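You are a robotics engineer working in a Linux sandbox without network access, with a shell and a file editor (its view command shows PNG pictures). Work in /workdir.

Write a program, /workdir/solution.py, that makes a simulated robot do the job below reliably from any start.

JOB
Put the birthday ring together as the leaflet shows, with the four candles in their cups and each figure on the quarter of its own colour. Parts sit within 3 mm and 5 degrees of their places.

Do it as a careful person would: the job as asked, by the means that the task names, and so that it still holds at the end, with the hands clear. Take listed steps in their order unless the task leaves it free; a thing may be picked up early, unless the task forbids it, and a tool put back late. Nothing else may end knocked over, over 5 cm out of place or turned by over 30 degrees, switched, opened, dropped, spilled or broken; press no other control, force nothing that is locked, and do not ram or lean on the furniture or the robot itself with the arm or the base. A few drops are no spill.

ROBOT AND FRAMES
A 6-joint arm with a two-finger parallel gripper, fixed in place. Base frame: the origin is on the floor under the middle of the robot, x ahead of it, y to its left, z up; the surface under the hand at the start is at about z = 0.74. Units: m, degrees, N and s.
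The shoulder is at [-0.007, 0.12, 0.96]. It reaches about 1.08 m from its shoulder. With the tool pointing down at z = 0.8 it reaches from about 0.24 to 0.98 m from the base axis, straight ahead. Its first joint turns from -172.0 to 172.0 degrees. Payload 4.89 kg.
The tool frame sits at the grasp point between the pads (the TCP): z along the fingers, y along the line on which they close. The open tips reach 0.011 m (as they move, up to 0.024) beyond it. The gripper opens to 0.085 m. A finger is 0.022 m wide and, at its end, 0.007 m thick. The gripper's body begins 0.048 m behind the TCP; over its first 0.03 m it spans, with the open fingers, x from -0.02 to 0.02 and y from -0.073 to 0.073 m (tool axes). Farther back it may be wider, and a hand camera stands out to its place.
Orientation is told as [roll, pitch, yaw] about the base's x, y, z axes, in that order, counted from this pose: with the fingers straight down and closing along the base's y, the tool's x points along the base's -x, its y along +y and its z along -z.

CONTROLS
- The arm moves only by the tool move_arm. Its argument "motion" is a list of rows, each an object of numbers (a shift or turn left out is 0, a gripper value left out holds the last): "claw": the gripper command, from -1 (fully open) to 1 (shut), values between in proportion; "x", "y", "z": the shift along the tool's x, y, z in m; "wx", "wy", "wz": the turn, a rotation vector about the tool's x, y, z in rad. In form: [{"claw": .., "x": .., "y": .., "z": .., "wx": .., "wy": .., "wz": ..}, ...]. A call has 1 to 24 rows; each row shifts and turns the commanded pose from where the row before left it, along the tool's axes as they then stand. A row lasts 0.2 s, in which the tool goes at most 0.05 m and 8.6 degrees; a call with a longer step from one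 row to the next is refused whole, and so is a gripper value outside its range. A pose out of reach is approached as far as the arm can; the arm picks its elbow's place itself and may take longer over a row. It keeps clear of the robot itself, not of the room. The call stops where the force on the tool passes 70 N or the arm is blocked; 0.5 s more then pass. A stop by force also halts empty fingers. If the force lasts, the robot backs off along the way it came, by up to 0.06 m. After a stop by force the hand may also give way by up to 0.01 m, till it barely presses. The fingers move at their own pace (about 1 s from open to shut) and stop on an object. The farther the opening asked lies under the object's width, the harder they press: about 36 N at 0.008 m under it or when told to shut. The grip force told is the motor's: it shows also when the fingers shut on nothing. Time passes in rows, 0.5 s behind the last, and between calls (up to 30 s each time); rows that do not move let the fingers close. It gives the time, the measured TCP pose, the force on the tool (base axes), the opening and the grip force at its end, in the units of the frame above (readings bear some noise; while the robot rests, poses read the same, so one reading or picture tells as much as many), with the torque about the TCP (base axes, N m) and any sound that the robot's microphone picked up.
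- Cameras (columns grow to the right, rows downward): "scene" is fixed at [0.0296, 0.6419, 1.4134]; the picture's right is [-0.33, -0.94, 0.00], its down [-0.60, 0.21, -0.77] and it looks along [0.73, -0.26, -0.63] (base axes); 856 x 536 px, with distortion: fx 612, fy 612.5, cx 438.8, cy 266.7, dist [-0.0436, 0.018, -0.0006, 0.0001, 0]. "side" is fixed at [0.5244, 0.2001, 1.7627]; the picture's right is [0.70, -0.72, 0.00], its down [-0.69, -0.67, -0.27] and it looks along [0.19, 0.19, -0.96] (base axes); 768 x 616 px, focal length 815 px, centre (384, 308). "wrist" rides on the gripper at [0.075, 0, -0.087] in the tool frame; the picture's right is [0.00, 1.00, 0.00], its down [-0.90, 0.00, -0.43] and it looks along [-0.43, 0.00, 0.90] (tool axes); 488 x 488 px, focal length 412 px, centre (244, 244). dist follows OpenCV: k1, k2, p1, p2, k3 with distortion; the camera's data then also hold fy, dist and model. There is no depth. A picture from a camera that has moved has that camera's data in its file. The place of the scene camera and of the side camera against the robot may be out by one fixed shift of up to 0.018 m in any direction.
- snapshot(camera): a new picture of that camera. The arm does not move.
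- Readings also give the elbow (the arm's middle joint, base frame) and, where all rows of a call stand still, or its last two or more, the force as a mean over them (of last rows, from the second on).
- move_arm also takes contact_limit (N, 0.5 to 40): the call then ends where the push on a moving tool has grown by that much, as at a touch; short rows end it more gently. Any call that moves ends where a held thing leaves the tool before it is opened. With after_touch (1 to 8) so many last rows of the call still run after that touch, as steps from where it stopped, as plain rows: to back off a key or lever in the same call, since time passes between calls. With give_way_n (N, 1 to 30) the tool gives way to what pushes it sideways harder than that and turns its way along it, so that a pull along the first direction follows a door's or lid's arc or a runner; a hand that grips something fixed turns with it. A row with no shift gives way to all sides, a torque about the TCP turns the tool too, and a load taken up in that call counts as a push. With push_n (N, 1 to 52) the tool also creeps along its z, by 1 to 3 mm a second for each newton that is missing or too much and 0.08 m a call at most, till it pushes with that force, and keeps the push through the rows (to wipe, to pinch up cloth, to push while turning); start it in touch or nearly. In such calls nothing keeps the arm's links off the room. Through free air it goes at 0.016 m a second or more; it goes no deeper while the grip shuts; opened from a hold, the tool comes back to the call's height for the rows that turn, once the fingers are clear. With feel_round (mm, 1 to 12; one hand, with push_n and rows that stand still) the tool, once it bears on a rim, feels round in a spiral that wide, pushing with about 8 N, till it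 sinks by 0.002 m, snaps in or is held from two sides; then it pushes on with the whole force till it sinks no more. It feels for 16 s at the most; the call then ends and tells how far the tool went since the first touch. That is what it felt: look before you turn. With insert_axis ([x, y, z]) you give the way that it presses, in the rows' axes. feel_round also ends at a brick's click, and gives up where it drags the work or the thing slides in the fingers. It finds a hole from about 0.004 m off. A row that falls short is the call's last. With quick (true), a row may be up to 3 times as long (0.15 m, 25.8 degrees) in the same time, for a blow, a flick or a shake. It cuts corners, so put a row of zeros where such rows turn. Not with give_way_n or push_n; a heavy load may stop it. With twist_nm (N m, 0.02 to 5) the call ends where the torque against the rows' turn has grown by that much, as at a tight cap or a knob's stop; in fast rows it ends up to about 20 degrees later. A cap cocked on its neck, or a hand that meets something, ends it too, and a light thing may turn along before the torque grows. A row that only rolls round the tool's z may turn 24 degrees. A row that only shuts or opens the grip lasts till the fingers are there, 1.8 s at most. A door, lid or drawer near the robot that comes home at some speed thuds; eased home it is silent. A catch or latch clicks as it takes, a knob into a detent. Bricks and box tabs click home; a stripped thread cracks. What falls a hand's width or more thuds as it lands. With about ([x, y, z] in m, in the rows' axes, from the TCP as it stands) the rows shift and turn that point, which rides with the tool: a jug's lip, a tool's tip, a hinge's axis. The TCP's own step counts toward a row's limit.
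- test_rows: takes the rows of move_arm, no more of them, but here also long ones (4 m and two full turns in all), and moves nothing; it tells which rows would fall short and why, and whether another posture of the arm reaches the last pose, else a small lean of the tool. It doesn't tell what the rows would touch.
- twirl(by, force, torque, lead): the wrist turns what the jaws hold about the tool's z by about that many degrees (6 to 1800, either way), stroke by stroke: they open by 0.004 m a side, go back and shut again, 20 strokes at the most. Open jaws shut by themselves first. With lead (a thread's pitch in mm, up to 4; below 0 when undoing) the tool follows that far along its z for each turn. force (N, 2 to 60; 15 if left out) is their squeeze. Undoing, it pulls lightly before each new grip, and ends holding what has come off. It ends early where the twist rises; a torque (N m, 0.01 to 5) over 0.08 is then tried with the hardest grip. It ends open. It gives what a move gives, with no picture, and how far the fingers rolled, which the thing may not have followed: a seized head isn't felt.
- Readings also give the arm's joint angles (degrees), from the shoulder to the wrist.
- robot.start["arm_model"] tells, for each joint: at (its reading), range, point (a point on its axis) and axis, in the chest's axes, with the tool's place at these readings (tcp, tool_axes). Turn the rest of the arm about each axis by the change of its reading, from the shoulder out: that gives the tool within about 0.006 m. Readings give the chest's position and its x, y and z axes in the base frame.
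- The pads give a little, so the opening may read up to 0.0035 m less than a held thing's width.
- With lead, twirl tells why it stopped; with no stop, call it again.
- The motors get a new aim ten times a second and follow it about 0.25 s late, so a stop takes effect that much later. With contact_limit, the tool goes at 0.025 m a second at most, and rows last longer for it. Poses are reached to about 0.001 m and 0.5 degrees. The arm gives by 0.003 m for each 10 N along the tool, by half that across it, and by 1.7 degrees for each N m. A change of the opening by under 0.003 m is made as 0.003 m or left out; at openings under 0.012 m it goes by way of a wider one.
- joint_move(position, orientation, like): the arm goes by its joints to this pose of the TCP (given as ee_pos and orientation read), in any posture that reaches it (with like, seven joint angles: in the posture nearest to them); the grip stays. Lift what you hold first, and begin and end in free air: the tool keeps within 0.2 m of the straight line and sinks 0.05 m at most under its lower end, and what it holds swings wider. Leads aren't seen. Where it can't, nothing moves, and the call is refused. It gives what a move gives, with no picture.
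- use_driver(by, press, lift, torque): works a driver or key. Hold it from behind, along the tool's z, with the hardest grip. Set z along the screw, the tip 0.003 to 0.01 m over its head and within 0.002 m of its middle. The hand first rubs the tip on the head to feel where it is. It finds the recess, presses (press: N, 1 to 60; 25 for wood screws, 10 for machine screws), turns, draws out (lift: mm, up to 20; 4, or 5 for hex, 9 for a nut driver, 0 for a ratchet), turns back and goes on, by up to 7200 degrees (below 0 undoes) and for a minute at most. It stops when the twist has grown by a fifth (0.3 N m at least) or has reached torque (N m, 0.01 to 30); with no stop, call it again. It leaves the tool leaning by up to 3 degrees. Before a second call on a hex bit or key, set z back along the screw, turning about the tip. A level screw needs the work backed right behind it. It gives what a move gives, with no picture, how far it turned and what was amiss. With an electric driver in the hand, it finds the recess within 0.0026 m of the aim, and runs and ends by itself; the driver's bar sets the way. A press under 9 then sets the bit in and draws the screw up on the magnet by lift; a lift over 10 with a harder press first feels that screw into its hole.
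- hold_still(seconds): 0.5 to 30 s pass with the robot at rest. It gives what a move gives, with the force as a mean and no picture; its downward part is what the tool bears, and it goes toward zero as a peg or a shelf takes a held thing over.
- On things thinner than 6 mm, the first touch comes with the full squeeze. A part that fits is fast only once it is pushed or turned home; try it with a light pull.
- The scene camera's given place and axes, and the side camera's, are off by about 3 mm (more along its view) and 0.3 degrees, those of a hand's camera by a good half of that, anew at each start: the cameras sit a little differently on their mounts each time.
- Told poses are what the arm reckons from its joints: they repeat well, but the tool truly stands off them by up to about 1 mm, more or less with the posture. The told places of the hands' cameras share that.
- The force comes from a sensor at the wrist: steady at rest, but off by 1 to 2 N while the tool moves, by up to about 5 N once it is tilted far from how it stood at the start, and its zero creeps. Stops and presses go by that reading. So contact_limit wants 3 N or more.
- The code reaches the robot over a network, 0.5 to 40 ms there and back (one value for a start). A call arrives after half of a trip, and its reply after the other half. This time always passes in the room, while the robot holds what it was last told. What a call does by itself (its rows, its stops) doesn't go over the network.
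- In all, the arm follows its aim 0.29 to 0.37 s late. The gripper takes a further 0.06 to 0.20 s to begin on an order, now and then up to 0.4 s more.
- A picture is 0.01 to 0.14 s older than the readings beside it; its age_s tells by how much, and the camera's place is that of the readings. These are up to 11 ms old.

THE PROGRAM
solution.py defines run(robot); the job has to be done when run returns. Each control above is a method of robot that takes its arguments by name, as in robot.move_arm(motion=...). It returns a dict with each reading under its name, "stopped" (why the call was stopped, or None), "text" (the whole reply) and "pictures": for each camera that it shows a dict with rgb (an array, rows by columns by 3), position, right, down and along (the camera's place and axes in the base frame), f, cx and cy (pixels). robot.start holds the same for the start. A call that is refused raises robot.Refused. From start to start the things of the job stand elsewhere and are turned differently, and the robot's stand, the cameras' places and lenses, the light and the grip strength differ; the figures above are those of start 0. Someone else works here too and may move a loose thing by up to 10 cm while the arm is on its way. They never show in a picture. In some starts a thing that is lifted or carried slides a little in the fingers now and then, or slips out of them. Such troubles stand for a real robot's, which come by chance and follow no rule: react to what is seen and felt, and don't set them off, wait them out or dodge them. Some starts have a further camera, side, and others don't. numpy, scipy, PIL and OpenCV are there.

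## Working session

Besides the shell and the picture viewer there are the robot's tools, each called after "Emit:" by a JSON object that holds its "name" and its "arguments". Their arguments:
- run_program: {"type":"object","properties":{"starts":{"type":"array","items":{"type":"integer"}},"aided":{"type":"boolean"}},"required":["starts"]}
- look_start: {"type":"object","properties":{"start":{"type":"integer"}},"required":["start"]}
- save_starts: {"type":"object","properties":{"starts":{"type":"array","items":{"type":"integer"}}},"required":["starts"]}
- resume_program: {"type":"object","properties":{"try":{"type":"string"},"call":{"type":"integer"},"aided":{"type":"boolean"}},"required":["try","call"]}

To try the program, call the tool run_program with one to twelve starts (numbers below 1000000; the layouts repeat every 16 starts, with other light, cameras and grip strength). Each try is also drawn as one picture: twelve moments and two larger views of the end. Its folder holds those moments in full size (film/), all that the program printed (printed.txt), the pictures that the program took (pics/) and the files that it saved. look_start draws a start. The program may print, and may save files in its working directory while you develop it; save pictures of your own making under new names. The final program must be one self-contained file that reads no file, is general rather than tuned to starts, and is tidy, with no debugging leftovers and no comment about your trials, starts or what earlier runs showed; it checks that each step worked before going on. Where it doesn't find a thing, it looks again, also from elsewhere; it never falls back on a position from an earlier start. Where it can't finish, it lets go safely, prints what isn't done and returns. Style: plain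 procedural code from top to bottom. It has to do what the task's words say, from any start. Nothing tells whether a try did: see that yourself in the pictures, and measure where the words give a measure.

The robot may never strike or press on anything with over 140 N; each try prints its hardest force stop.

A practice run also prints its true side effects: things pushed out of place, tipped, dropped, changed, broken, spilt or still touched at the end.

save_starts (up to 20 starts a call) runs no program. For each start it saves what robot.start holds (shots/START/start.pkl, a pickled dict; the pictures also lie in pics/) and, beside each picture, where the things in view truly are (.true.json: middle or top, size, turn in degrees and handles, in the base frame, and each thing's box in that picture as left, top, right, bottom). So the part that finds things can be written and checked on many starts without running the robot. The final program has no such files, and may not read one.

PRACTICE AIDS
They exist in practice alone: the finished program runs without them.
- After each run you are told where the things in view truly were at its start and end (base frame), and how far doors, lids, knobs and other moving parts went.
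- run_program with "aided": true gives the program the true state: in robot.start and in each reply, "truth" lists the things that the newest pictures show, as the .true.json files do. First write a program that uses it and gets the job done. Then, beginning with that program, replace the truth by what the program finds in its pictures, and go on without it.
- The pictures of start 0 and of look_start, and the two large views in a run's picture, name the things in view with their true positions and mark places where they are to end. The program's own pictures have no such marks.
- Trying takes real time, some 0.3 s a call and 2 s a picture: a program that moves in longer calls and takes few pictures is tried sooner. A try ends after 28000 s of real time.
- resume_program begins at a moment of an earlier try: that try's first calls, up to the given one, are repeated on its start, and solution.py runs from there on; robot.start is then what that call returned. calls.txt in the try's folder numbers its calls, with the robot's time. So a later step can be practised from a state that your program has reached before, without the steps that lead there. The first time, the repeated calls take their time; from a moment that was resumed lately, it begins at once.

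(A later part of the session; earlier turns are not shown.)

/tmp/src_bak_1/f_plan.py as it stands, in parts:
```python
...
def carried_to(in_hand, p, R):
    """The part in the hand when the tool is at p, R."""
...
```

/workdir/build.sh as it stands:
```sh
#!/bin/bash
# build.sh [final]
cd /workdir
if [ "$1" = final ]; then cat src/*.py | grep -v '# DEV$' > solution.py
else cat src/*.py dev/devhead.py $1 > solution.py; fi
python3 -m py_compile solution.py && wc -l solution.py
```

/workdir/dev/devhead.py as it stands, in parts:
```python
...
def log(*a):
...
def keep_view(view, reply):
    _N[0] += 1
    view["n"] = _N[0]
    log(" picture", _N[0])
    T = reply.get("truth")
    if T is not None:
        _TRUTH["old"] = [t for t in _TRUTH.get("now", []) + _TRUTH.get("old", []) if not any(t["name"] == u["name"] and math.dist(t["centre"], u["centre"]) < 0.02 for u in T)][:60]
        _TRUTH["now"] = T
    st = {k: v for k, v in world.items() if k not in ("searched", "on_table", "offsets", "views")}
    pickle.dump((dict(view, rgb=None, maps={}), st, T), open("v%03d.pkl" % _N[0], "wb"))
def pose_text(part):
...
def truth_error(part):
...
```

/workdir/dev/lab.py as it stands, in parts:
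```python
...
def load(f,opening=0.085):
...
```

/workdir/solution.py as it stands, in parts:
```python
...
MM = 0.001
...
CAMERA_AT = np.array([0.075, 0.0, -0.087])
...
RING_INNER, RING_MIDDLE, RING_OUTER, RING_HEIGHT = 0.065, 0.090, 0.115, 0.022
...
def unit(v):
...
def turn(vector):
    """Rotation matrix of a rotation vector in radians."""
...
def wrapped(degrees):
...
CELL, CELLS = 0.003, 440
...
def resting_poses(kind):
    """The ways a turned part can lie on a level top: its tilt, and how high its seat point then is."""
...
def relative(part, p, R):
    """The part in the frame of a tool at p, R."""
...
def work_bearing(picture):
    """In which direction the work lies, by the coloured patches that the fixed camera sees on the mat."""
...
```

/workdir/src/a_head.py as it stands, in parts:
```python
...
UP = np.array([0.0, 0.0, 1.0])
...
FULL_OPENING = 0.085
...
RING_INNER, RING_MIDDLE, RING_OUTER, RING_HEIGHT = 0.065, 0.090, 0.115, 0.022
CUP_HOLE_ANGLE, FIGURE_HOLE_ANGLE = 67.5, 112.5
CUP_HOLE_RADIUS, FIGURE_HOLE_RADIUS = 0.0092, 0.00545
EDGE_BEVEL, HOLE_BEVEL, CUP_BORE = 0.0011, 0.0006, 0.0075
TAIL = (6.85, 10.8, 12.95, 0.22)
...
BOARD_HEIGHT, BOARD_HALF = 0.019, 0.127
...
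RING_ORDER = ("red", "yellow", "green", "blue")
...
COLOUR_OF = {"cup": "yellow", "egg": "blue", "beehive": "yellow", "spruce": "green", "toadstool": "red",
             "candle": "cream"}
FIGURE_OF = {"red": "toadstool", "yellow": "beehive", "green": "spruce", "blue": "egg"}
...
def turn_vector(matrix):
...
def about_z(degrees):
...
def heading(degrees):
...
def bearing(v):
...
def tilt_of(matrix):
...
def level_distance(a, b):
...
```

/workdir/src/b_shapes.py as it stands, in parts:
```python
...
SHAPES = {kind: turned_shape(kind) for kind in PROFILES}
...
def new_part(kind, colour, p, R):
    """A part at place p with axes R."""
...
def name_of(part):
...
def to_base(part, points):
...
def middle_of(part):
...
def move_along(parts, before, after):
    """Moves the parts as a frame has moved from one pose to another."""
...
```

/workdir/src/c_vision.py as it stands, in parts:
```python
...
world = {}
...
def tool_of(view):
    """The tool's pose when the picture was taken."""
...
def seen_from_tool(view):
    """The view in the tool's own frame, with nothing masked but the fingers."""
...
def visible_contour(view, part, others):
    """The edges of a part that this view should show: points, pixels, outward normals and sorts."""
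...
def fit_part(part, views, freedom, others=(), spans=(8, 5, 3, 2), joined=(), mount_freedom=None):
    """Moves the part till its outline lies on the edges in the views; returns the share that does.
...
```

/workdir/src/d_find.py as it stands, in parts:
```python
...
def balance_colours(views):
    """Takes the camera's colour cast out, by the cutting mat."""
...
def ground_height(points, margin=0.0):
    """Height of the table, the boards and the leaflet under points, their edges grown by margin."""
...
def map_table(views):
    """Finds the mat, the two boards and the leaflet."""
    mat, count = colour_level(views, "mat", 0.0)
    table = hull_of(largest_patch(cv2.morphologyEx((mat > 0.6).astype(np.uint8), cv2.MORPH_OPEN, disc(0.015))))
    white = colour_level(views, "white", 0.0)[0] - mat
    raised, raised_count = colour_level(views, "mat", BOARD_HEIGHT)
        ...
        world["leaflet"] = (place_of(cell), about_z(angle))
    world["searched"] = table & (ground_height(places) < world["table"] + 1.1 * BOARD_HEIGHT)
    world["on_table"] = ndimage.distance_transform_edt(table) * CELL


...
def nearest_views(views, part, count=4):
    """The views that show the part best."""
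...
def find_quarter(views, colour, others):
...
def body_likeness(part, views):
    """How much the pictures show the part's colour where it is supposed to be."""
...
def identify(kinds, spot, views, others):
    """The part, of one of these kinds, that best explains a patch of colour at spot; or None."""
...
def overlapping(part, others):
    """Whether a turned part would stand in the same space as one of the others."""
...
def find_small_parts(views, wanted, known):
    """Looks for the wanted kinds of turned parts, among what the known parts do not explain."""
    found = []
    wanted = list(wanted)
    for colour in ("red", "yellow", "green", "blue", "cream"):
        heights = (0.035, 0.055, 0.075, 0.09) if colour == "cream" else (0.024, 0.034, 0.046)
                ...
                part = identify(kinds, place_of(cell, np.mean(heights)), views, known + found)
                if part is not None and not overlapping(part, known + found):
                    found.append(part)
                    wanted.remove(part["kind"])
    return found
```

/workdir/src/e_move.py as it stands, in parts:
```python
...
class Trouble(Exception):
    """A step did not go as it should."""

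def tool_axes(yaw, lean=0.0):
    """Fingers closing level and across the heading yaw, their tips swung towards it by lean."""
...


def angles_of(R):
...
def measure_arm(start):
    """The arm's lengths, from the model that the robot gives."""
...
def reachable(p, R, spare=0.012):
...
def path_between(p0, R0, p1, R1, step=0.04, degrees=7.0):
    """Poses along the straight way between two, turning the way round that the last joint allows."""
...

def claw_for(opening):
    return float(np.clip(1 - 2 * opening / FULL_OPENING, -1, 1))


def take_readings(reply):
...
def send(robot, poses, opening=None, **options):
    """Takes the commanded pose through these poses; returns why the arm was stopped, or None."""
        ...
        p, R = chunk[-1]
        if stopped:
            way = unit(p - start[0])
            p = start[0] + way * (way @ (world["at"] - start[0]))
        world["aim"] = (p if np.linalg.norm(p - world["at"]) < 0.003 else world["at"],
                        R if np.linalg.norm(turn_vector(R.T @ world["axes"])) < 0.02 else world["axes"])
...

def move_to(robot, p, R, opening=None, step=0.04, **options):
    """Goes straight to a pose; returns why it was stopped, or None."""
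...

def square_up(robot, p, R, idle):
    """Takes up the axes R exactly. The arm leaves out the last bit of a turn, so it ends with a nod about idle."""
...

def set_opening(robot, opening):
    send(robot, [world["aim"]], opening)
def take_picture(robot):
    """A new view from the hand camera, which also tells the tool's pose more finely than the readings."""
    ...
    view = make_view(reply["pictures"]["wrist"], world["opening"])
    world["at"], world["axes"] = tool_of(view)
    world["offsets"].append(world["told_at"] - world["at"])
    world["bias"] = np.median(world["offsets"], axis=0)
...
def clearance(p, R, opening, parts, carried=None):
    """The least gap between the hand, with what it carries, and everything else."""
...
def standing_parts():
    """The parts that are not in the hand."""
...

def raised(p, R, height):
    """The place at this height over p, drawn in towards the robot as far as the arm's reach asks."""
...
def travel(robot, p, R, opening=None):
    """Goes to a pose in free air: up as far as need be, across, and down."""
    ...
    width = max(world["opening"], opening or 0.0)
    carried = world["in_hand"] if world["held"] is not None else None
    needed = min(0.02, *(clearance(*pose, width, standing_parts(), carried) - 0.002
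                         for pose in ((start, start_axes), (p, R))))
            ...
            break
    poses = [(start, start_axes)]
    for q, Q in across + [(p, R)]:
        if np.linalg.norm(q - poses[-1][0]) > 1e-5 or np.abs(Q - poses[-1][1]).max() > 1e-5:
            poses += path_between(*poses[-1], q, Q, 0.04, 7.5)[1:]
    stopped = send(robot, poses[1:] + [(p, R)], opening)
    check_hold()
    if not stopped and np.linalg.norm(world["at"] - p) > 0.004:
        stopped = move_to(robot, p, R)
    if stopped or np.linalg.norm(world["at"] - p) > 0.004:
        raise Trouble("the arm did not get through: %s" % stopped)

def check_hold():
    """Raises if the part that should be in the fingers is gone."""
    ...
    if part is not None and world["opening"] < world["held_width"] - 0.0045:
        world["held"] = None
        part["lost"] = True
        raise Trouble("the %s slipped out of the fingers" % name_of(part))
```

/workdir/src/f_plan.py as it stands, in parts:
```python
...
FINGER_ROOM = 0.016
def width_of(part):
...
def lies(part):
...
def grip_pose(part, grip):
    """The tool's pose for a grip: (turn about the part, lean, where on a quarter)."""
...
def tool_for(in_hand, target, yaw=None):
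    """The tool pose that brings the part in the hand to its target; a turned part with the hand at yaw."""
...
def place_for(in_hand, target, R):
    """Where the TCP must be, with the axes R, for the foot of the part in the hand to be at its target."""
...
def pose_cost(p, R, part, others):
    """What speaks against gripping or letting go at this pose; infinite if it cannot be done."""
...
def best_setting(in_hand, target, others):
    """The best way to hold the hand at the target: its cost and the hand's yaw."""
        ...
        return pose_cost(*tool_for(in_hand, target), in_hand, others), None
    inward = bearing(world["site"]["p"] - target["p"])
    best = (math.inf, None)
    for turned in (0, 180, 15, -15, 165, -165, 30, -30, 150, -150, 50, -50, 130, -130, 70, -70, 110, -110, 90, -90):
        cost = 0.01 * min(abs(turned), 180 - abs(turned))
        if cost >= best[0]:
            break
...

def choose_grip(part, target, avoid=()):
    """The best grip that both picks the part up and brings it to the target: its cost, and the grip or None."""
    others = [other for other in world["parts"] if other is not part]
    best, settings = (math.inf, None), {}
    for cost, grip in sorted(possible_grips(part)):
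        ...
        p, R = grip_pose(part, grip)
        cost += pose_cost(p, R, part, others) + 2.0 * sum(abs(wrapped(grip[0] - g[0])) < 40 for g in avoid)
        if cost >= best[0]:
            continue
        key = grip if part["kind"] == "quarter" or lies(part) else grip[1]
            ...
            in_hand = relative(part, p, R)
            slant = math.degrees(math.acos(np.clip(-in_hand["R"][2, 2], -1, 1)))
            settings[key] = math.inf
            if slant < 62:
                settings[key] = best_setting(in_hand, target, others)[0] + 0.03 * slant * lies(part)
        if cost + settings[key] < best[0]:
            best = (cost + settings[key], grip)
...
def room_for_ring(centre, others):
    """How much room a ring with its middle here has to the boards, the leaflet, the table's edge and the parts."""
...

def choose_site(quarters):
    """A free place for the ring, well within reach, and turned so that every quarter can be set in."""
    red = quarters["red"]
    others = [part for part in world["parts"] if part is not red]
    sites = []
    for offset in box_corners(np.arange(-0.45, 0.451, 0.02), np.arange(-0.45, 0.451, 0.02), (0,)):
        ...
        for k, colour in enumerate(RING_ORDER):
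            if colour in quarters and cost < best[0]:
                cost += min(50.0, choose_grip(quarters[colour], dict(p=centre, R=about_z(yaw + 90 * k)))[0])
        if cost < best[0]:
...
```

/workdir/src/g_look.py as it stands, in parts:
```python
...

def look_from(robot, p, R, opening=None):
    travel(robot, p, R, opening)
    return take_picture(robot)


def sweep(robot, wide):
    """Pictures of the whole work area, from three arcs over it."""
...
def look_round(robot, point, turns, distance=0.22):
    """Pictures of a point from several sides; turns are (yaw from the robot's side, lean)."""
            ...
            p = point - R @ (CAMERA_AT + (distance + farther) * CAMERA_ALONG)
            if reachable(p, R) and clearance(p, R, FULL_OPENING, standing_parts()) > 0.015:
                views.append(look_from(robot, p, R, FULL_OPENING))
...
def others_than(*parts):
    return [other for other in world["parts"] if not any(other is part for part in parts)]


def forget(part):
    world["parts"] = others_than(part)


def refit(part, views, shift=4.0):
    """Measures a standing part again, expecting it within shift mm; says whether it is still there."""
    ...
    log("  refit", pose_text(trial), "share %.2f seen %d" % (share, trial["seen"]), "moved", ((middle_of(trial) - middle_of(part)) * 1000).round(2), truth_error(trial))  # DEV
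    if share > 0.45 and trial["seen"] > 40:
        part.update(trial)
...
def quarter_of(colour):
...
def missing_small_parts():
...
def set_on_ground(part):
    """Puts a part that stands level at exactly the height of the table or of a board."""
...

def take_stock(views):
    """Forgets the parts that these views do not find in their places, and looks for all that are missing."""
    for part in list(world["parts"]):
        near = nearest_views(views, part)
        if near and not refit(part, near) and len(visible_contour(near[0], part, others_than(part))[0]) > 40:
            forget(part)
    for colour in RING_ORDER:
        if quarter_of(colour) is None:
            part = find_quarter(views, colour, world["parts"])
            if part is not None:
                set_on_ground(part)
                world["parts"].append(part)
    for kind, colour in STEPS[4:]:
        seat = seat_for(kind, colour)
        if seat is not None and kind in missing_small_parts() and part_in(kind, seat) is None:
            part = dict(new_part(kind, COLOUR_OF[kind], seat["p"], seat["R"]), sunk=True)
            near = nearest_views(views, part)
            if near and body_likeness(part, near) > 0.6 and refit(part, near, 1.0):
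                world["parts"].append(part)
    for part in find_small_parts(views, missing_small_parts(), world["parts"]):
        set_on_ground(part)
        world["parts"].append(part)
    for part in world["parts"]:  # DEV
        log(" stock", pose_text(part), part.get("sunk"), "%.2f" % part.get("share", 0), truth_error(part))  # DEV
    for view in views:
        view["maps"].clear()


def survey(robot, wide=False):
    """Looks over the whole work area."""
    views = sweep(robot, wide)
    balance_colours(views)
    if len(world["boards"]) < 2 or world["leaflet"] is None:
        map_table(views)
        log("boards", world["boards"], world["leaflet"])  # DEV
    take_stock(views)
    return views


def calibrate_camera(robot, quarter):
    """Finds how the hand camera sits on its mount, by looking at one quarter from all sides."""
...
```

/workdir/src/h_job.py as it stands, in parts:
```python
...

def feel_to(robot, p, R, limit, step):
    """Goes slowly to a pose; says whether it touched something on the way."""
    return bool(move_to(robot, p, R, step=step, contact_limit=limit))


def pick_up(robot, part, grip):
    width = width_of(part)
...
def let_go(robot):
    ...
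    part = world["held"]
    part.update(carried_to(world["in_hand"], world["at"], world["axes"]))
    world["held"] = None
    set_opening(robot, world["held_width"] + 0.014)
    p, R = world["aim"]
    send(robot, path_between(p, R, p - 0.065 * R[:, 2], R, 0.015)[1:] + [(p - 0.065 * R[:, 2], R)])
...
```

```bash
cd /workdir; cat dev/ex3.py | head -50; python3 - <<'E'
def sub(f,a,b):
    s=open(f).read(); assert s.count(a)==1,(f,a,s.count(a))
    open(f,'w').write(s.replace(a,b))
sub('src/a_head.py','0.0006, 0.0075','0.0006, 0.0076')
s=open('src/e_move.py').read()
i=s.index('def square_up('); j=s.index('def set_opening(')
s=s[:i]+'''def feel_to(robot, p, R, limit, step):
    """Goes slowly to a pose; says whether it touched something on the way."""
    return bool(move_to(robot, p, R, step=step, contact_limit=limit))


'''+s[j:]
s=s.replace('''    world["at"], world["axes"] = tool_of(view)
''','''    view["load"] = world["in_hand"] if world["held"] is not None else None
    world["at"], world["axes"] = tool_of(view)
''')
open('src/e_move.py','w').write(s)
s=open('src/d_find.py').read()
sub('src/d_find.py','''    world["searched"] = table & (ground_height(places) < world["table"] + 1.1 * BOARD_HEIGHT)
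''','''    within_reach = np.linalg.norm(places[..., :2] - world["arm"]["foot"][:2], axis=2) < 1.06
    world["searched"] = table & within_reach & (ground_height(places) < world["table"] + 1.1 * BOARD_HEIGHT)
''')
sub('src/d_find.py','''    found = []
    wanted = list(wanted)
''','''    found, doubtful, wanted = [], [], list(wanted)
''')
sub('src/d_find.py','''                if part is not None and not overlapping(part, known + found):
                    found.append(part)
                    wanted.remove(part["kind"])
    return found
''','''                if part is not None and part["share"] < 0.68:
                    doubtful.append(part)
                elif part is not None and not overlapping(part, known + found):
                    found.append(part)
                    wanted.remove(part["kind"])
    for part in sorted(doubtful, key=lambda part: -part["share"]):
        if part["kind"] in wanted and not overlapping(part, known + found):
            found.append(part)
            wanted.remove(part["kind"])
    return found
''')
E
grep -n "foot" runs/010_start3/log.txt | head -2; python3 -c "
import pickle
v,st,T=pickle.load(open('/workdir/runs/010_start3/v030.pkl','rb')); print(st['arm'])"
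```

```text
def run(robot):
    world.update(mount=np.zeros(6), gains=np.ones(3, np.float32), table=0.74, bias=np.zeros(3), offsets=[],
                 boards=[], leaflet=None, parts=[], held=None, site=None, calibrated=False)
    measure_arm(robot.start); take_readings(robot.start); world["aim"] = (world["at"], world["axes"])
    P=np.array([0.55,0.3,0.9]); R=tool_axes(35,30)
    travel(robot,P,R)
    def go(tag,ds,**o):
        p0,R0=world['at'],world['axes']
        p,Q=world['aim']; poses=[]
        for d in ds:
            p=p+np.array(d[:3])*MM; Q=turn(np.radians(d[3:]))@Q if len(d)>3 else Q; poses.append((p,Q))
        send(robot,poses,**o)
        log('X',tag,'d',((world['at']-p0)*1000).round(1),np.degrees(turn_vector(world['axes']@R0.T)).round(1),'err',((world['at']-p)*1000).round(1),np.degrees(turn_vector(world['axes']@Q.T)).round(1))
    for k in range(8): go('creep x',[(0.3,0,0)])
    for k in range(8): go('creep y',[(0,0.3,0)])
    for k in range(6): go('creep rz',[(0,0,0,0,0,0.2)])
    for k in range(6): go('creep rx',[(0,0,0,0.2,0,0)])
    for k in range(4): go('down',[(0,0,-1.3)]*5,contact_limit=4)
    for k in range(10): go('wig4',[(4,4,0,0,0,2.5),(-4,-4,0,0,0,-2.5)])
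    for k in range(10): go('wig8',[(8,8,0,0,0,5),(-8,-8,0,0,0,-5)])
    for k in range(10): go('wig4 still',[(4,4,0,0,0,2.5),(0,0,0),(-4,-4,0,0,0,-2.5),(0,0,0)])
{'foot': array([ 6.0e-02, -2.0e-04,  9.6e-01]), 'length': np.float64(0.8169278178979368), 'offset': np.float64(0.13401343), 'wrist': np.float64(0.09993310999999998), 'hand': np.float64(0.24204095999999997), 'roll': 175.0}
```

```bash
cd /workdir; python3 - <<'E'
s=open('src/g_look.py').read()
i=s.index('def take_stock(')
s=s[:i]+'''def take_stock(views):
    """Forgets the parts that these views do not find in their places, and looks for all that are missing."""
    for part in standing_parts():
        near = nearest_views(views, part)
        if near and not refit(part, near) and len(visible_contour(near[0], part, others_than(part))[0]) > 40:
            forget(part)
    for colour in RING_ORDER:
        if quarter_of(colour) is None:
            part = find_quarter(views, colour, standing_parts())
            if part is not None:
                set_on_ground(part)
                world["parts"].append(part)
    review()
    for step in STEPS[4:]:
        kind, seat = step[0], seat_for(step)
        if seat is not None and kind in missing_small_parts() and placed(step) is None:
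            part = new_part(kind, COLOUR_OF[kind], seat["p"], seat["R"])
            if seen_in_seat(part, seat, nearest_views(views, part)):
                world["parts"].append(dict(part, step=step))
    for part in find_small_parts(views, missing_small_parts(), standing_parts()):
        set_on_ground(part)
        world["parts"].append(part)
    for part in world["parts"]:  # DEV
        log(" stock", pose_text(part), part.get("sunk"), part.get("step"), "%.2f" % part.get("share", 0), truth_error(part))  # DEV
    for view in views:
        view["maps"].clear()


def survey(robot, wide=False):
    """Looks over the whole work area."""
    views = sweep(robot, wide)
    if len(world["boards"]) < 2 or world["leaflet"] is None:
        balance_colours(views)
        map_table(views)
        log("boards", world["boards"], world["leaflet"])  # DEV
    take_stock(views)
    world["survey"] = views


def all_found():
    return len(world["parts"]) == len(STEPS)


def search(robot):
    """Looks for lost parts: round the places where they were last known, then over the whole table."""
    for part in [part for part in world["parts"] if part.get("lost")]:
        forget(part)
        spot = np.append(middle_of(part)[:2], world["table"] + 0.02)
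        take_stock(look_round(robot, spot, ((0, 0), (-70, 15), (70, 15), (0, -20)), 0.3))
    for wide in (False, True):
        if not all_found():
            survey(robot, wide)


def examine(robot, part):
    """Looks closely, from several sides, at a part that does not stand in a hole."""
    views = look_round(robot, middle_of(part), ((0, 0), (-75, 15), (75, 15)), 0.2)
    others = others_than(part)
    share = fit_part(part, views, [5, 5, 4, 8, 8, 8], others, (12, 8, 5, 3, 2, 2)) if views else 0.0
    if share < 0.8 and part["kind"] != "quarter":
        better = identify([part["kind"]], middle_of(part), views, others)
        if better is not None and better["share"] > share:
            part.update(dict(sunk=False), **better)
            share = better["share"]
    log("  examined", pose_text(part), "%.2f" % share, truth_error(part))  # DEV
    if share < 0.45:
        raise lose(part, "is not where it was")


def calibrate_camera(robot, quarter):
    """Finds how the hand camera sits on its mount, by looking at one quarter from all sides."""
    turns = ((-140, 0), (-90, 20), (-40, -20), (0, 0), (40, 20), (90, -20), (140, 0))
    views = look_round(robot, middle_of(quarter), turns, 0.2)
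    trial, mount = dict(quarter), world["mount"]
    share = fit_part(trial, views, [5, 5, 0, 0, 0, 5], others_than(quarter), spans=(14, 10, 8, 5, 3, 2, 2),
                     mount_freedom=[2, 2, 2, 0.2, 0.2, 0.2])
    log("calibrated", len(views), share, (world["mount"][:3] * 1000).round(2), np.degrees(world["mount"][3:]).round(3), truth_error(trial))  # DEV
    if share < 0.7:
        world["mount"] = mount
        raise lose(quarter, "is not where it was put")
    quarter.update(trial)
    world["calibrated"] = True
    for part in others_than(quarter):
        refit(part, nearest_views(world["survey"], part))
'''
s=s.replace('''    return [other for other in world["parts"] if not any(other is part for part in parts)]


def forget(part):
    world["parts"] = others_than(part)
''','''    return [other for other in standing_parts() if not any(other is part for part in parts)]


def forget(part):
    world["parts"] = [other for other in world["parts"] if other is not part]
''')
s=s.replace('''    if share > 0.45 and trial["seen"] > 40:''','''    if share > 0.5 and trial["seen"] > 40:''')
s=s.replace('''def look_from(robot, p, R, opening=None):
    travel(robot, p, R, opening)
''','''def look_from(robot, p, R, opening=None):
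    """A view from this pose, with the fingers at this opening if they are empty."""
    travel(robot, p, R, opening if world["held"] is None else None)
''')
s=s.replace('''            if reachable(p, R) and clearance(p, R, FULL_OPENING, standing_parts()) > 0.015:''','''            if reachable(p, R) and clearance(p, R, FULL_OPENING, standing_parts(), load()) > 0.015:''')
open('src/g_look.py','w').write(s)

def sub(f,a,b):
    s=open(f).read(); assert s.count(a)==1,(f,a,s.count(a))
    open(f,'w').write(s.replace(a,b))
sub('src/e_move.py','''    view["load"] = world["in_hand"] if world["held"] is not None else None
''','''    view["load"] = load()
''')
sub('src/e_move.py','''    carried = world["in_hand"] if world["held"] is not None else None
''','''    carried = load()
''')
sub('src/e_move.py','''def raised(p, R, height):''','''def load():
    """The part in the fingers, in the tool's frame; or None."""
    return world["in_hand"] if world["held"] is not None else None


def raised(p, R, height):''')
sub('src/e_move.py','''def tool_axes(yaw, lean=0.0):''','''def lose(part, how):
    """Marks a part as one to be looked for, and gives the trouble to raise."""
    part.update(lost=True, step=None)
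    return Trouble("the %s %s" % (name_of(part), how))


def tool_axes(yaw, lean=0.0):''')
sub('src/e_move.py','''        world["held"] = None
        part["lost"] = True
        raise Trouble("the %s slipped out of the fingers" % name_of(part))
''','''        part.update(carried_to(world["in_hand"], world["at"], world["axes"]))
        world["held"] = None
        raise lose(part, "slipped out of the fingers")
''')
sub('src/e_move.py','''        if stopped:
            return stopped
    return None
''','''        check_hold()
        if stopped:
            return stopped
    return None
''')
sub('src/e_move.py','''opening)
    check_hold()
''','''opening)
''')
sub('src/f_plan.py','''    others = [other for other in world["parts"] if other is not part]
    best, settings''','''    others = others_than(part)
    best, settings''')
sub('src/f_plan.py','''    others = [part for part in world["parts"] if part is not red]
''','''    others = others_than(red)
''')
E
cat > src/h_ring.py <<'E'


# ---------------------------------------------------------------- the ring and the steps of the leaflet

STEPS = ([("quarter", colour) for colour in RING_ORDER] + [("cup", colour) for colour in RING_ORDER]
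         + [(FIGURE_OF[colour], colour) for colour in RING_ORDER] + [("candle", colour) for colour in RING_ORDER])
CANDLE_SEAT = 0.0165


def step_name(step):
    return "the %s quarter" % step[1] if step[0] == "quarter" else "the %s on the %s quarter" % step


def suits(part, step):
    return part["kind"] == step[0] and (step[0] != "quarter" or part["colour"] == step[1])


def placed(step):
    """The part with which this step is done, or None."""
    return next((part for part in world["parts"] if part.get("step") == step), None)


def quarter_seat(colour):
    """Where a quarter belongs: the first on the site, the others with the socket on the tail before it."""
    index = RING_ORDER.index(colour)
    if index == 0:
        return world["site"]
    first, before = placed(STEPS[0]), placed(STEPS[index - 1])
    if first is None or before is None:
        return None
    socket = to_base(before, RING_MIDDLE * heading(135))
    tail = to_base(first, RING_MIDDLE * heading(135 + 90 * index))
    R = about_z(bearing(socket - tail))
    p = (socket + tail) / 2 - R @ SHAPES["quarter"]["foot"] if index == 3 else socket - R @ (RING_MIDDLE * heading(45))
    return dict(p=np.append(p[:2], world["table"]), R=R)


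def seat_for(step):
    """The pose in which a step leaves its part, or None while what it goes into is not there."""
    kind, colour = step
    if kind == "quarter":
        return quarter_seat(colour)
    below = placed(("cup" if kind == "candle" else "quarter", colour))
    if below is None:
        return None
    if kind == "candle":
        return dict(p=below["p"] + CANDLE_SEAT * UP, R=np.eye(3))
    hole = heading(CUP_HOLE_ANGLE if kind == "cup" else FIGURE_HOLE_ANGLE)
    return dict(p=to_base(below, RING_MIDDLE * hole + RING_HEIGHT * UP), R=np.eye(3))


def sits_in(part, seat):
    if part["kind"] == "quarter":
        return (np.linalg.norm(middle_of(part) - to_base(seat, SHAPES["quarter"]["middle"])) < 0.0028
                and np.linalg.norm(turn_vector(part["R"].T @ seat["R"])) < math.radians(3))
    return np.linalg.norm(part["p"] - seat["p"]) < 0.0026 and tilt_of(part["R"]) < 4.5


def review():
    """Notes of every part which step it fulfils, if any."""
    red = quarter_of("red")
    if red is not None and red is not world["held"] and world["site"] is not None and lies_flat(red):
        joined = any(other["kind"] == "quarter" and level_distance(other["p"], red["p"]) < 0.004
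                     for other in others_than(red))
        if joined or level_distance(red["p"], world["site"]["p"]) < 0.02:
            world["site"] = dict(p=red["p"], R=red["R"])
    for part in world["parts"]:
        part["step"] = None
    for step in STEPS:
        seat = seat_for(step)
        for part in standing_parts():
            if seat is not None and suits(part, step) and not part.get("lost") and sits_in(part, seat):
                part["step"] = step


def lies_flat(quarter):
    return tilt_of(quarter["R"]) < 1.5 and abs(quarter["p"][2] - world["table"]) < 0.002


def follow_ring(views):
    """Measures the ring again, as one piece and then quarter by quarter, and moves what it carries along."""
    quarters = [placed(step) for step in STEPS[:4] if placed(step) is not None]
    if not quarters:
        return
    trials, others = [dict(quarter) for quarter in quarters], others_than(*quarters)
    share = fit_part(trials[0], views, [4, 4, 0, 0, 0, 2], others, (14, 10, 7, 5, 3, 2), joined=trials[1:])
    log("  ring share %.2f seen %d" % (share, trials[0]["seen"]), [((middle_of(t) - middle_of(q))[:2] * 1000).round(1).tolist() for t, q in zip(trials, quarters)])  # DEV
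    if trials[0]["seen"] < 30:
        return
    if share < 0.4:
        raise lose(min(quarters, key=lambda quarter: level_distance(middle_of(quarter), world["at"])), "has moved")
    for quarter, trial in zip(quarters, trials):
        fit_part(trial, views, [0.4, 0.4, 0, 0, 0, 0.3], others + [t for t in trials if t is not trial], (3, 2, 2))
        riders = [part for part in world["parts"] if part.get("step") and part["step"][1] == quarter["colour"]]
        move_along(riders, dict(quarter), trial)
    log("   ", [truth_error(q)[9:] for q in quarters])  # DEV


def seen_in_seat(part, seat, views):
    """Whether the views show the part sitting home in this seat; if so, that is where it is taken to be."""
    trial = dict(part, p=seat["p"], R=seat["R"], sunk=part["kind"] != "quarter")
    if not views or part["kind"] != "quarter" and body_likeness(trial, views) < 0.5:
        return False
    level = dict(trial)
    freedom = [2, 2, 3, 1.5, 1.5, 2] if part["kind"] == "quarter" else [0.5, 0.5, 4, 3, 3, 0]
    share = fit_part(trial, views, freedom, others_than(part), (10, 7, 5, 3, 2, 2))
    log("  seat", pose_text(trial), "share %.2f seen %d" % (share, trial["seen"]), ((trial["p"] - seat["p"]) * 1000).round(2), truth_error(trial))  # DEV
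    if share < 0.5 or not sits_in(trial, seat):
        return False
    freedom = [2, 2, 0, 0, 0, 2] if part["kind"] == "quarter" else [0.4, 0.4, 0, 0, 0, 0]
    fit_part(level, views, freedom, others_than(part), (8, 5, 3, 2, 2))
    part.update(level)
    return True


def inspect_ring(robot):
    """Looks at the finished ring from all round; says whether every part sits home."""
    views = []
    for angle in (-135, -45, 45, 135):
        centre = placed(STEPS[0])["p"]
        views += look_round(robot, centre + 0.04 * heading(bearing(centre) + angle) + 0.03 * UP, ((angle, 0),), 0.3)
    follow_ring(views)
    review()
    for step in STEPS:
        part = placed(step)
        if part is not None and step != STEPS[0] and not seen_in_seat(part, seat_for(step), nearest_views(views, part)):
            raise lose(part, "does not sit home")
    return all(placed(step) is not None for step in STEPS)
E
git -C /workdir status 2>&1 | head -1
```

```text
bash: line 420: git: command not found
```

```bash
cd /workdir; rm -f src/h_job.py; cat > src/i_job.py <<'E'


# ---------------------------------------------------------------- picking up

def choose_part(robot, step):
    """The loose part to take for a step, its grip, and whether that grip can bring it to its seat."""
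    seat = seat_for(step)
    loose = [part for part in standing_parts() if suits(part, step) and not part.get("step")]
    if not loose:
        survey(robot, wide=True)
        raise Trouble("there was no part in sight for %s" % step_name(step))
    for part in loose:
        if not (part.get("sunk") or part["kind"] == "quarter" and tilt_of(part["R"]) < 0.5):
            examine(robot, part)
            loose = [part] if choose_grip(part, None)[1] is not None else loose
            break
    for target in (seat, None):
        (cost, grip), part = min(((choose_grip(part, target), part) for part in loose), key=lambda pair: pair[0][0])
        if grip is not None:
            log("STEP", step, pose_text(part), "cost %.2f" % cost, grip, target is not None, "seat", seat["p"].round(4), "time", world["time"], round(time.process_time()))  # DEV
            return part, grip, target is not None
    raise lose(part, "cannot be gripped where it lies")


def pick_up(robot, part, grip):
    width = width_of(part)
    for _ in range(3):
        p, R = grip_pose(part, grip)
        above = look_from(robot, p - 0.065 * R[:, 2], R, max(0.06, width + FINGER_ROOM))
        if not refit(part, [above]):
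            raise lose(part, "is not where it was")
        if np.linalg.norm(grip_pose(part, grip)[0] - p) < 0.005:
            break
    p, R = grip_pose(part, grip)
    move_to(robot, p - 0.04 * R[:, 2], R, width + FINGER_ROOM)
    world["failed_grips"].append((middle_of(part), grip))
    if feel_to(robot, p, R, 5, 0.004) and np.linalg.norm(world["at"] - p) > 0.002:
        raise lose(part, "was not free for the fingers")
    close = take_picture(robot)
    if not refit(part, [above, close], 2.0):
        raise lose(part, "is not between the fingers")
    miss = world["at"] - grip_pose(part, grip)[0]
    if np.linalg.norm(miss[:2]) > 0.0009:
        move_to(robot, world["aim"][0] - miss * [1, 1, 0], R)
    in_hand = relative(dict(part, sunk=False), world["at"], world["axes"])
    set_opening(robot, width - 0.008)
    if abs(world["opening"] - width) > 0.004:
        set_opening(robot, width + FINGER_ROOM)
        raise lose(part, "did not come between the fingers")
    world["failed_grips"].pop()
    if part.get("sunk"):
        part["home"] = dict(p=part["p"], R=part["R"])
    world.update(held=part, held_width=world["opening"], in_hand=in_hand, misses=0, measured=False)
    log("  gripped", (to_base(in_hand, SHAPES[part["kind"]]["foot"]) * 1000).round(2), world["opening"])  # DEV
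    way = UP if lies(part) or part["kind"] == "quarter" else part["R"][:, 2]
    feel_to(robot, world["aim"][0] + 0.034 * way, R, 25, 0.004)


def measure_in_hand(view):
    """Measures how the part sits in the fingers; says whether it has slid since it was last measured."""
    views, before = [seen_from_tool(view)], world["in_hand"]
    kept, foot = dict(before), SHAPES[before["kind"]]["foot"]
    freedom = [1.5, 1.5, 0.2, 0, 0.3, 2] if before["kind"] == "quarter" else [0.7, 1.2, 0.2, 0.7, 0.7, 0.7]
    kept_share = fit_part(kept, views, [0.05] * 6 if world["measured"] else freedom, spans=(6, 4, 3, 2, 2))
    slid, slid_share = None, 0.0
    down = -UP @ world["axes"]
    for sink, tip in ((0, 0), (6, 0), (0, 8), (0, -8), (12, 0), (-6, 0), (0, 18), (0, -18), (20, 0)):
        trial = carried_to(before, sink * MM * down, turn([0, math.radians(tip), 0]))
        share = fit_part(trial, views, [4, 1.5, 5, 1.5, 6, 2], spans=(14, 10, 7, 5, 3, 2, 2))
        if share > slid_share and trial["seen"] > 0.5 * kept["seen"]:
            slid, slid_share = trial, share
        if max(kept_share, slid_share) > 0.72:
            break
    has_slid = slid_share > kept_share + 0.15
    log("  in hand", name_of(kept), "kept %.2f seen %d" % (kept_share, kept["seen"]), (to_base(kept, foot) * 1000).round(2), np.degrees(turn_vector(kept["R"] @ before["R"].T)).round(2), truth_error(carried_to(kept, *tool_of(view))), "| free %.2f" % slid_share, slid and (to_base(slid, foot) * 1000).round(2), slid and np.degrees(turn_vector(slid["R"] @ before["R"].T)).round(2), "SLID" * has_slid)  # DEV
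    if not world["measured"] and max(kept_share, slid_share) < 0.35:
        raise Trouble("the %s is not seen in the fingers" % name_of(before))
    world["in_hand"] = slid if has_slid else kept
    world["measured"] = True
    return has_slid


# ---------------------------------------------------------------- setting in

def setting_pose(seat):
    """The tool's pose that puts the part in the hand into this seat."""
    cost, yaw = best_setting(world["in_hand"], seat, standing_parts())
    if cost == math.inf:
        world["misses"] = MOST_MISSES
        raise Trouble("the %s cannot be set in as it is held" % name_of(world["held"]))
    return tool_for(world["in_hand"], seat, yaw)


def looking_place(seat, p, R):
    """A place for the TCP from which the part is seen against the bare mat, and the ring beside it."""
    in_hand = world["in_hand"]
    if placed(STEPS[0]) is None:
        place = p + 0.05 * UP
    elif in_hand["kind"] == "quarter":
        place = to_base(seat, RING_MIDDLE * heading(45)) - 0.085 * seat["R"][:, 1] - 0.04 * R[:, 0]
        place[2] = p[2] + 0.06
    else:
        ray = R @ unit(middle_of(in_hand) - CAMERA_AT)
        place = placed(STEPS[0])["p"] - R @ middle_of(in_hand) - 0.05 * ray
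        place[2] = p[2] + 0.036
    for _ in range(12):
        if clearance(place, R, world["opening"], standing_parts(), in_hand) > 0.014:
            break
        place = place + 0.01 * UP
    return raised(place, R, 0.0)


def line_up(robot, seat, R):
    """Brings the part exactly over its seat. The motors leave out tiny steps, so each goes by a short detour."""
    for attempt in range(7):
        miss = (world["at"] - place_for(world["in_hand"], seat, world["axes"])) * [1, 1, 0]
        twist = turn_vector(world["axes"] @ R.T)[2] if world["in_hand"]["kind"] == "quarter" else 0.0
        log("  line", (miss[:2] * 1000).round(2), round(math.degrees(twist), 2))  # DEV
        if np.linalg.norm(miss) < 0.00035 and abs(twist) < math.radians(0.2):
            return
        p, Q = world["aim"][0] - 0.8 * miss, turn(-0.8 * twist * UP) @ world["aim"][1]
        detour = about_z(math.copysign(2.0, twist)) if abs(twist) > math.radians(0.12) else np.eye(3)
        send(robot, [(p + 0.004 * heading(45 + 110 * attempt), detour @ Q), (p, Q)])


def press_home(robot, seat, depth):
    """Lowers the part into its seat by feel; says whether it went home."""
    home = place_for(world["in_hand"], seat, world["axes"])[2]
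    for limit in (4, 10):
        feel_to(robot, np.append(world["aim"][0][:2], home - 0.006), world["aim"][1], limit, 0.0013)
        log("SET", name_of(world["held"]), limit, "left", ((world["at"] - place_for(world["in_hand"], seat, world["axes"])) * 1000).round(2), "F", world["force"])  # DEV
        if world["at"][2] - home < 0.0012:
            return True
    if world["misses"] > 0 and world["at"][2] - home > depth - 0.002:
        move_to(robot, *world["aim"], push_n=10, feel_round=3, insert_axis=[float(v) for v in -UP @ world["axes"]])
        log("FELT left", ((world["at"][2] - home) * 1000).round(2))  # DEV
    return world["at"][2] - home < 0.003


def let_go(robot):
    """Opens the fingers a little and draws the hand back."""
    part = world["held"]
    part.update(carried_to(world["in_hand"], world["at"], world["axes"]), home=part.get("home"))
    world["held"] = None
    set_opening(robot, world["held_width"] + 0.014)
    draw_back(robot)


def draw_back(robot):
    p, R = world["aim"]
    back = p - 0.065 * R[:, 2]
    send(robot, path_between(p, R, back, R, 0.015)[1:] + [(back, R)])


def set_in(robot, step):
    part = world["held"]
    depth = RING_HEIGHT if part["kind"] == "quarter" else -SHAPES[part["kind"]]["foot"][2]
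    p, R = setting_pose(seat_for(step))
    far = look_from(robot, looking_place(seat_for(step), p, R), R)
    world["measured"] = False
    measure_in_hand(far)
    follow_ring([far])
    p, R = setting_pose(seat_for(step))
    travel(robot, p + (depth + 0.018) * UP, R)
    if feel_to(robot, p + (depth + 0.0035) * UP, R, 4, 0.003):
        raise Trouble("the %s touched something over its seat" % name_of(part))
    near = take_picture(robot)
    if measure_in_hand(near):
        raise Trouble("the %s slid in the fingers" % name_of(part))
    follow_ring([far, near])
    if part["kind"] == "candle":
        refit(placed(("cup", step[1])), [far, near], 0.4)
    seat = seat_for(step)
    line_up(robot, seat, tool_for(world["in_hand"], seat, angles_of(R)[2])[1])
    if not press_home(robot, seat, depth):
        raise Trouble("the %s did not go home" % name_of(part))
    let_go(robot)
    after = take_picture(robot)
    follow_ring([after])
    if not seen_in_seat(part, seat_for(step), [after]):
        raise lose(part, "does not sit home")
    part["step"] = step


# ---------------------------------------------------------------- putting a part aside

def free_spot():
    """A roomy place on the mat, well within reach and clear of the ring's site."""
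    spots = []
    for reach in np.arange(0.42, 0.76, 0.03):
        for angle in world["bearing"] + np.arange(-48, 49, 4):
            spot = reach * heading(angle) + world["table"] * UP
            room = min(room_for_ring(spot, standing_parts()) + RING_OUTER,
                       level_distance(spot, world["site"]["p"]) - RING_OUTER)
            spots.append((0.05 * abs(reach - 0.58) + 0.02 * level_distance(spot, world["at"]) - min(room, 0.13), tuple(spot)))
    return np.array(min(spots)[1])


def laying_pose(target):
    """A tool pose that lays the part in the hand on a free spot, so that it can be taken up for the target."""
    in_hand, spot = world["in_hand"], free_spot()
    rests = [0.0] if in_hand["kind"] == "quarter" else [tilt for tilt, _ in resting_poses(in_hand["kind"])]
    choices = []
    for lean in range(-60, 61, 2):
        tilt = tilt_of(tool_axes(0, lean) @ in_hand["R"])
        cost = min(0.3 * abs(tilt - rest) + 0.05 * rest for rest in rests) + 0.01 * abs(lean)
        choices += [(cost + 0.003 * abs(turned), bearing(spot) + turned, lean) for turned in range(-150, 181, 30)]
    best = (math.inf, None)
    for cost, yaw, lean in sorted(choices):
        if cost + 1.5 >= best[0]:
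            break
        R = tool_axes(yaw, lean)
        laid = carried_to(in_hand, np.zeros(3), R)
        p = spot - middle_of(laid) * [1, 1, 0] - to_base(laid, SHAPES[laid["kind"]]["skin"])[:, 2].min() * UP
        cost += pose_cost(p, R, in_hand, standing_parts())
        if cost < best[0]:
            cost += min(3.0, choose_grip(carried_to(in_hand, p, R), target)[0])
            best = min(best, (cost, (p, R)), key=lambda pair: pair[0])
    return best[1]


def put_aside(robot, target=None):
    """Puts the part in the hand back into its hole in the board, or else lays it on the mat."""
    part, home = world["held"], world["held"].get("home")
    if home is not None and best_setting(world["in_hand"], home, standing_parts())[0] < math.inf:
        part["home"] = None
        p, R = setting_pose(home)
        travel(robot, p + 0.03 * UP, R)
        feel_to(robot, p + 0.018 * UP, R, 4, 0.003)
        line_up(robot, home, R)
        if not press_home(robot, home, 0.014):
            raise Trouble("the %s did not go back into its hole" % name_of(part))
    else:
        pose = laying_pose(target)
        if pose is None:
            raise Trouble("there is no place to lay the %s" % name_of(part))
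        travel(robot, pose[0] + 0.03 * UP, pose[1])
        feel_to(robot, pose[0] - 0.008 * UP, pose[1], 4, 0.002)
    let_go(robot)
    part["lost"] = True


# ---------------------------------------------------------------- the job

MOST_MISSES, MOST_TROUBLES = 4, 12


def back_off(robot):
    """Takes the hand into free air after something went wrong."""
    if world["held"] is None:
        draw_back(robot)
    else:
        world["misses"] += 1
        feel_to(robot, world["aim"][0] + 0.035 * UP, world["aim"][1], 25, 0.004)


def next_step():
    return next((step for step in STEPS if placed(step) is None), None)


def carry_on(robot):
    """Does the next thing that is to be done; says whether the ring is finished."""
    if any(part.get("lost") for part in standing_parts()) or world["site"] is None and not all_found():
        search(robot)
    step = next_step()
    if step is None:
        return inspect_ring(robot)
    if world["held"] is not None:
        if suits(world["held"], step) and world["misses"] < MOST_MISSES:
            set_in(robot, step)
        else:
            put_aside(robot)
    elif step != STEPS[0] and not world["calibrated"]:
        calibrate_camera(robot, placed(STEPS[0]))
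    else:
        if step == STEPS[0] and quarter_of("red") is not None:
            world["site"] = choose_site()
        part, grip, direct = choose_part(robot, step)
        pick_up(robot, part, grip)
        if not direct:
            put_aside(robot, seat_for(step))
    return False


def leave(robot):
    """Puts down what is still in the hand, and raises the hand clear of the work."""
    for _ in range(3):
        try:
            if world["held"] is not None:
                put_aside(robot)
            yaw = bearing(world["at"])
            travel(robot, 0.42 * heading(yaw) + (world["table"] + 0.3) * UP, tool_axes(yaw), FULL_OPENING)
            return
        except (Trouble, robot.Refused) as trouble:
            print("On leaving: %s." % trouble)


def run(robot):
    world.update(mount=np.zeros(6), gains=np.ones(3, np.float32), table=0.74, bias=np.zeros(3), offsets=[],
                 boards=[], leaflet=None, parts=[], held=None, site=None, calibrated=False, failed_grips=[])
    measure_arm(robot.start)
    take_readings(robot.start)
    world["aim"] = (world["at"], world["axes"])
    world["bearing"] = work_bearing(robot.start["pictures"]["scene"])
    world["map_corner"] = 0.75 * heading(world["bearing"])[:2] - CELL * CELLS / 2
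    survey(robot)
    troubles, troubled, finished = [], False, False
    while not finished and troubles.count(next_step()) < MOST_TROUBLES:
        try:
            if troubled:
                troubled = False
                back_off(robot)
            finished = carry_on(robot)
        except (Trouble, robot.Refused) as trouble:
            print("Trouble: %s." % trouble)
            log("TROUBLE", trouble, world["time"])  # DEV
            troubles.append(next_step())
            troubled = True
    leave(robot)
    undone = [step_name(step) for step in STEPS if placed(step) is None]
    print("The ring is finished." if finished else "Not done: %s." % (", ".join(undone) or "the last check"))
E
python3 - <<'E'
def sub(f,a,b):
    s=open(f).read(); assert s.count(a)==1,(f,a,s.count(a))
    open(f,'w').write(s.replace(a,b))
f='/workdir/src/f_plan.py'
sub(f,'''def choose_grip(part, target, avoid=()):
    """The best grip that both picks the part up and brings it to the target: its cost, and the grip or None."""
    others = others_than(part)
''','''def choose_grip(part, target):
    """The best grip that picks the part up and brings it to the target, if any: its cost, and the grip or None."""
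    others = others_than(part)
    avoid = [grip for place, grip in world["failed_grips"] if np.linalg.norm(place - middle_of(part)) < 0.005]
''')
sub(f,'''        cost += pose_cost(p, R, part, others) + 2.0 * sum(abs(wrapped(grip[0] - g[0])) < 40 for g in avoid)
''','''        cost += pose_cost(p, R, part, others)
        cost += 2.0 * sum(abs(wrapped(grip[0] - g[0])) + 3 * math.dist(grip[1:], g[1:]) < 40 for g in avoid)
''')
sub(f,'''            settings[key] = math.inf
            if slant < 62:
                settings[key] = best_setting(in_hand, target, others)[0] + 0.03 * slant * lies(part)
''','''            settings[key] = 0.03 * slant * lies(part)
            if target is not None:
                settings[key] += best_setting(in_hand, target, others)[0]
''')
sub(f,'''            slant = math.degrees(math.acos(np.clip(-in_hand["R"][2, 2], -1, 1)))
            settings[key] = 0.03 * slant * lies(part)
''','''            settings[key] = 0.03 * (180 - tilt_of(in_hand["R"])) * lies(part)
''')
sub(f,'''    inward = bearing(world["site"]["p"] - target["p"])
    best = (math.inf, None)
''','''    inward = bearing(world["site"]["p"] - target["p"])
    best = (math.inf, None)
    if tilt_of(in_hand["R"]) < 118:
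        return best
''')
sub(f,'''def choose_site(quarters):''','''def choose_site():''')
sub(f,'''    red = quarters["red"]
''','''    red = quarter_of("red")
''')
sub(f,'''            if colour in quarters and cost < best[0]:
                cost += min(50.0, choose_grip(quarters[colour], dict(p=centre, R=about_z(yaw + 90 * k)))[0])''','''            if quarter_of(colour) is not None and cost < best[0]:
                cost += min(50.0, choose_grip(quarter_of(colour), dict(p=centre, R=about_z(yaw + 90 * k)))[0])''')
f='/workdir/src/e_move.py'
sub(f,'''    poses = [(start, start_axes)]
    for q, Q in across + [(p, R)]:
        if np.linalg.norm(q - poses[-1][0]) > 1e-5 or np.abs(Q - poses[-1][1]).max() > 1e-5:
            poses += path_between(*poses[-1], q, Q, 0.04, 7.5)[1:]
    stopped = send(robot, poses[1:] + [(p, R)], opening)
''','''    poses = [(start, start_axes)]
    for q, Q in across[:1] + across + across[-1:] + [(p, R)]:
        poses += path_between(*poses[-1], q, Q, 0.04, 7.5)[1:]
    stopped = send(robot, poses[1:] + [(p, R)], opening)
''')
sub('/workdir/dev/devhead.py','"offsets", "views")','"offsets", "survey")')
E
./build.sh; python3 -m pyflakes solution.py 2>/dev/null | head
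```

```text
1886 solution.py
```

Emit:
{"name": "run_program", "arguments": {"starts": [3,13], "aided": true}}

```text
start 3: the program did not end by itself; ended at 19169 s after 7461 calls; force stops 0; side effects: ring quarter1 is still touched; picture: runs/012_start3/film.png
truly, at the start (base frame, m): ring quarter middle [0.705, 0.516, 0.751], turned -52.0 degrees; candle cup middle [0.452, 0.513, 0.758], turned -47.0 degrees; birthday candle middle [0.703, 0.262, 0.794], turned -45.0 degrees; wooden toadstool middle [0.761, 0.21, 0.773], turned -45.0 degrees; ring quarter middle [0.427, 0.666, 0.77], turned -47.0 degrees; candle cup middle [0.499, 0.557, 0.758], turned -47.0 degrees; birthday candle middle [0.748, 0.308, 0.794], turned -45.0 degrees; wooden beehive middle [0.336, 0.642, 0.771], turned -47.0 degrees; ring quarter middle [0.889, 0.268, 0.77], turned -45.0 degrees; candle cup middle [0.545, 0.601, 0.758], turned -47.0 degrees; birthday candle middle [0.793, 0.353, 0.794], turned -45.0 degrees; wooden spruce middle [0.826, 0.147, 0.782], turned -45.0 degrees; ring quarter middle [0.492, 0.728, 0.77], turned -47.0 degrees; candle cup middle [0.592, 0.645, 0.758], turned -47.0 degrees; birthday candle middle [0.838, 0.399, 0.794], turned -45.0 degrees; wooden egg middle [0.394, 0.58, 0.772], turned -47.0 degrees
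truly, at the end (base frame, m): ring quarter middle [0.576, 0.386, 0.751], turned -53.0 degrees; candle cup middle [0.101, 0.571, 0.753], turned -19.0 degrees; birthday candle middle [0.703, 0.262, 0.794], turned -45.0 degrees; wooden toadstool middle [0.761, 0.21, 0.773], turned -45.0 degrees; ring quarter middle [0.191, 0.569, 0.782], turned 72.0 degrees; candle cup middle [0.426, 0.312, 0.761], turned -77.0 degrees; birthday candle middle [0.748, 0.308, 0.794], turned -45.0 degrees; wooden beehive middle [0.336, 0.642, 0.771], turned -47.0 degrees; ring quarter middle [0.449, 0.287, 0.751], turned 127.0 degrees; candle cup middle [0.199, 0.603, 0.792], turned -136.0 degrees; birthday candle middle [0.793, 0.353, 0.794], turned -45.0 degrees; wooden spruce middle [0.826, 0.147, 0.782], turned -45.0 degrees; ring quarter middle [0.562, 0.272, 0.751], turned -142.0 degrees; candle cup middle [0.599, 0.36, 0.761], turned -77.0 degrees; birthday candle middle [0.838, 0.399, 0.794], turned -45.0 degrees; wooden egg middle [0.394, 0.58, 0.772], turned -47.0 degrees
Trouble: the cup did not go home.
Trouble: the cup did not go home.
Trouble: the cup did not go home.
Trouble: the cup did not go home.
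Trouble: the cup did not go back into its hole.
Trouble: the cup did not go home.
Trouble: the cup did not go home.
Trouble: the cup did not go home.
Trouble: the cup did not go home.
Trouble: the yellow quarter is not where it was.

start 13: the program ran to its end; ended at 3865 s after 2207 calls; force stops 0; side effects: none; picture: runs/012_start13/film.png
truly, at the start (base frame, m): ring quarter middle [0.665, 0.473, 0.751], turned -60.0 degrees; candle cup middle [0.421, 0.483, 0.758], turned -47.0 degrees; birthday candle middle [0.693, 0.21, 0.794], turned -46.0 degrees; wooden toadstool middle [0.75, 0.156, 0.773], turned -46.0 degrees; ring quarter middle [0.397, 0.636, 0.77], turned -47.0 degrees; candle cup middle [0.468, 0.526, 0.758], turned -47.0 degrees; birthday candle middle [0.739, 0.254, 0.794], turned -46.0 degrees; wooden beehive middle [0.306, 0.613, 0.771], turned -47.0 degrees; ring quarter middle [0.879, 0.211, 0.77], turned -46.0 degrees; candle cup middle [0.515, 0.57, 0.758], turned -47.0 degrees; birthday candle middle [0.785, 0.299, 0.794], turned -46.0 degrees; wooden spruce middle [0.813, 0.092, 0.782], turned -46.0 degrees; ring quarter middle [0.464, 0.697, 0.77], turned -47.0 degrees; candle cup middle [0.562, 0.613, 0.758], turned -47.0 degrees; birthday candle middle [0.831, 0.343, 0.794], turned -46.0 degrees; wooden egg middle [0.364, 0.55, 0.772], turned -47.0 degrees
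truly, at the end (base frame, m): ring quarter middle [0.663, 0.403, 0.751], turned -60.0 degrees; candle cup middle [0.603, 0.275, 0.761], turned 4.0 degrees; birthday candle middle [0.595, 0.387, 0.758], turned 80.0 degrees; wooden toadstool middle [0.648, 0.434, 0.776], turned 172.0 degrees; ring quarter middle [0.552, 0.434, 0.751], turned 29.0 degrees; candle cup middle [0.501, 0.354, 0.761], turned -84.0 degrees; birthday candle middle [0.702, 0.374, 0.805], turned 116.0 degrees; wooden beehive middle [0.52, 0.42, 0.774], turned -147.0 degrees; ring quarter middle [0.52, 0.325, 0.751], turned 120.0 degrees; candle cup middle [0.581, 0.453, 0.761], turned -178.0 degrees; birthday candle middle [0.775, 0.426, 0.746], turned 82.0 degrees; wooden spruce middle [0.535, 0.294, 0.785], turned 7.0 degrees; ring quarter middle [0.631, 0.294, 0.751], turned -151.0 degrees; candle cup middle [0.685, 0.374, 0.768], turned 89.0 degrees; birthday candle middle [0.831, 0.343, 0.794], turned -46.0 degrees; wooden egg middle [0.663, 0.308, 0.776], turned 35.0 degrees
Trouble: the candle does not sit home.
Trouble: the candle did not go home.
Trouble: the candle slid in the fingers.
Trouble: the candle does not sit home.
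Trouble: the cup is not where it was.
Trouble: the egg cannot be gripped where it lies.
Trouble: the candle does not sit home.
Trouble: the candle slid in the fingers.
Trouble: the candle slid in the fingers.
Trouble: the candle touched something over its seat.
Trouble: the red quarter has moved.
Trouble: the cup is not where it was.
Trouble: the cup is not where it was.
Trouble: the cup is not where it was.
Trouble: the cup is not where it was.
Trouble: the cup is not where it was.
Trouble: the cup is not where it was.
Trouble: the cup is not where it was.
Trouble: the cup is not where it was.
Trouble: the cup is not where it was.
Trouble: the cup is not where it was.
Trouble: the cup is not where it was.
Trouble: the cup is not where it was.
Not done: the cup on the red quarter, the beehive on the yellow quarter, the candle on the red quarter, the candle on the yellow quarter, the candle on the green quarter, the candle on the blue quarter.
```

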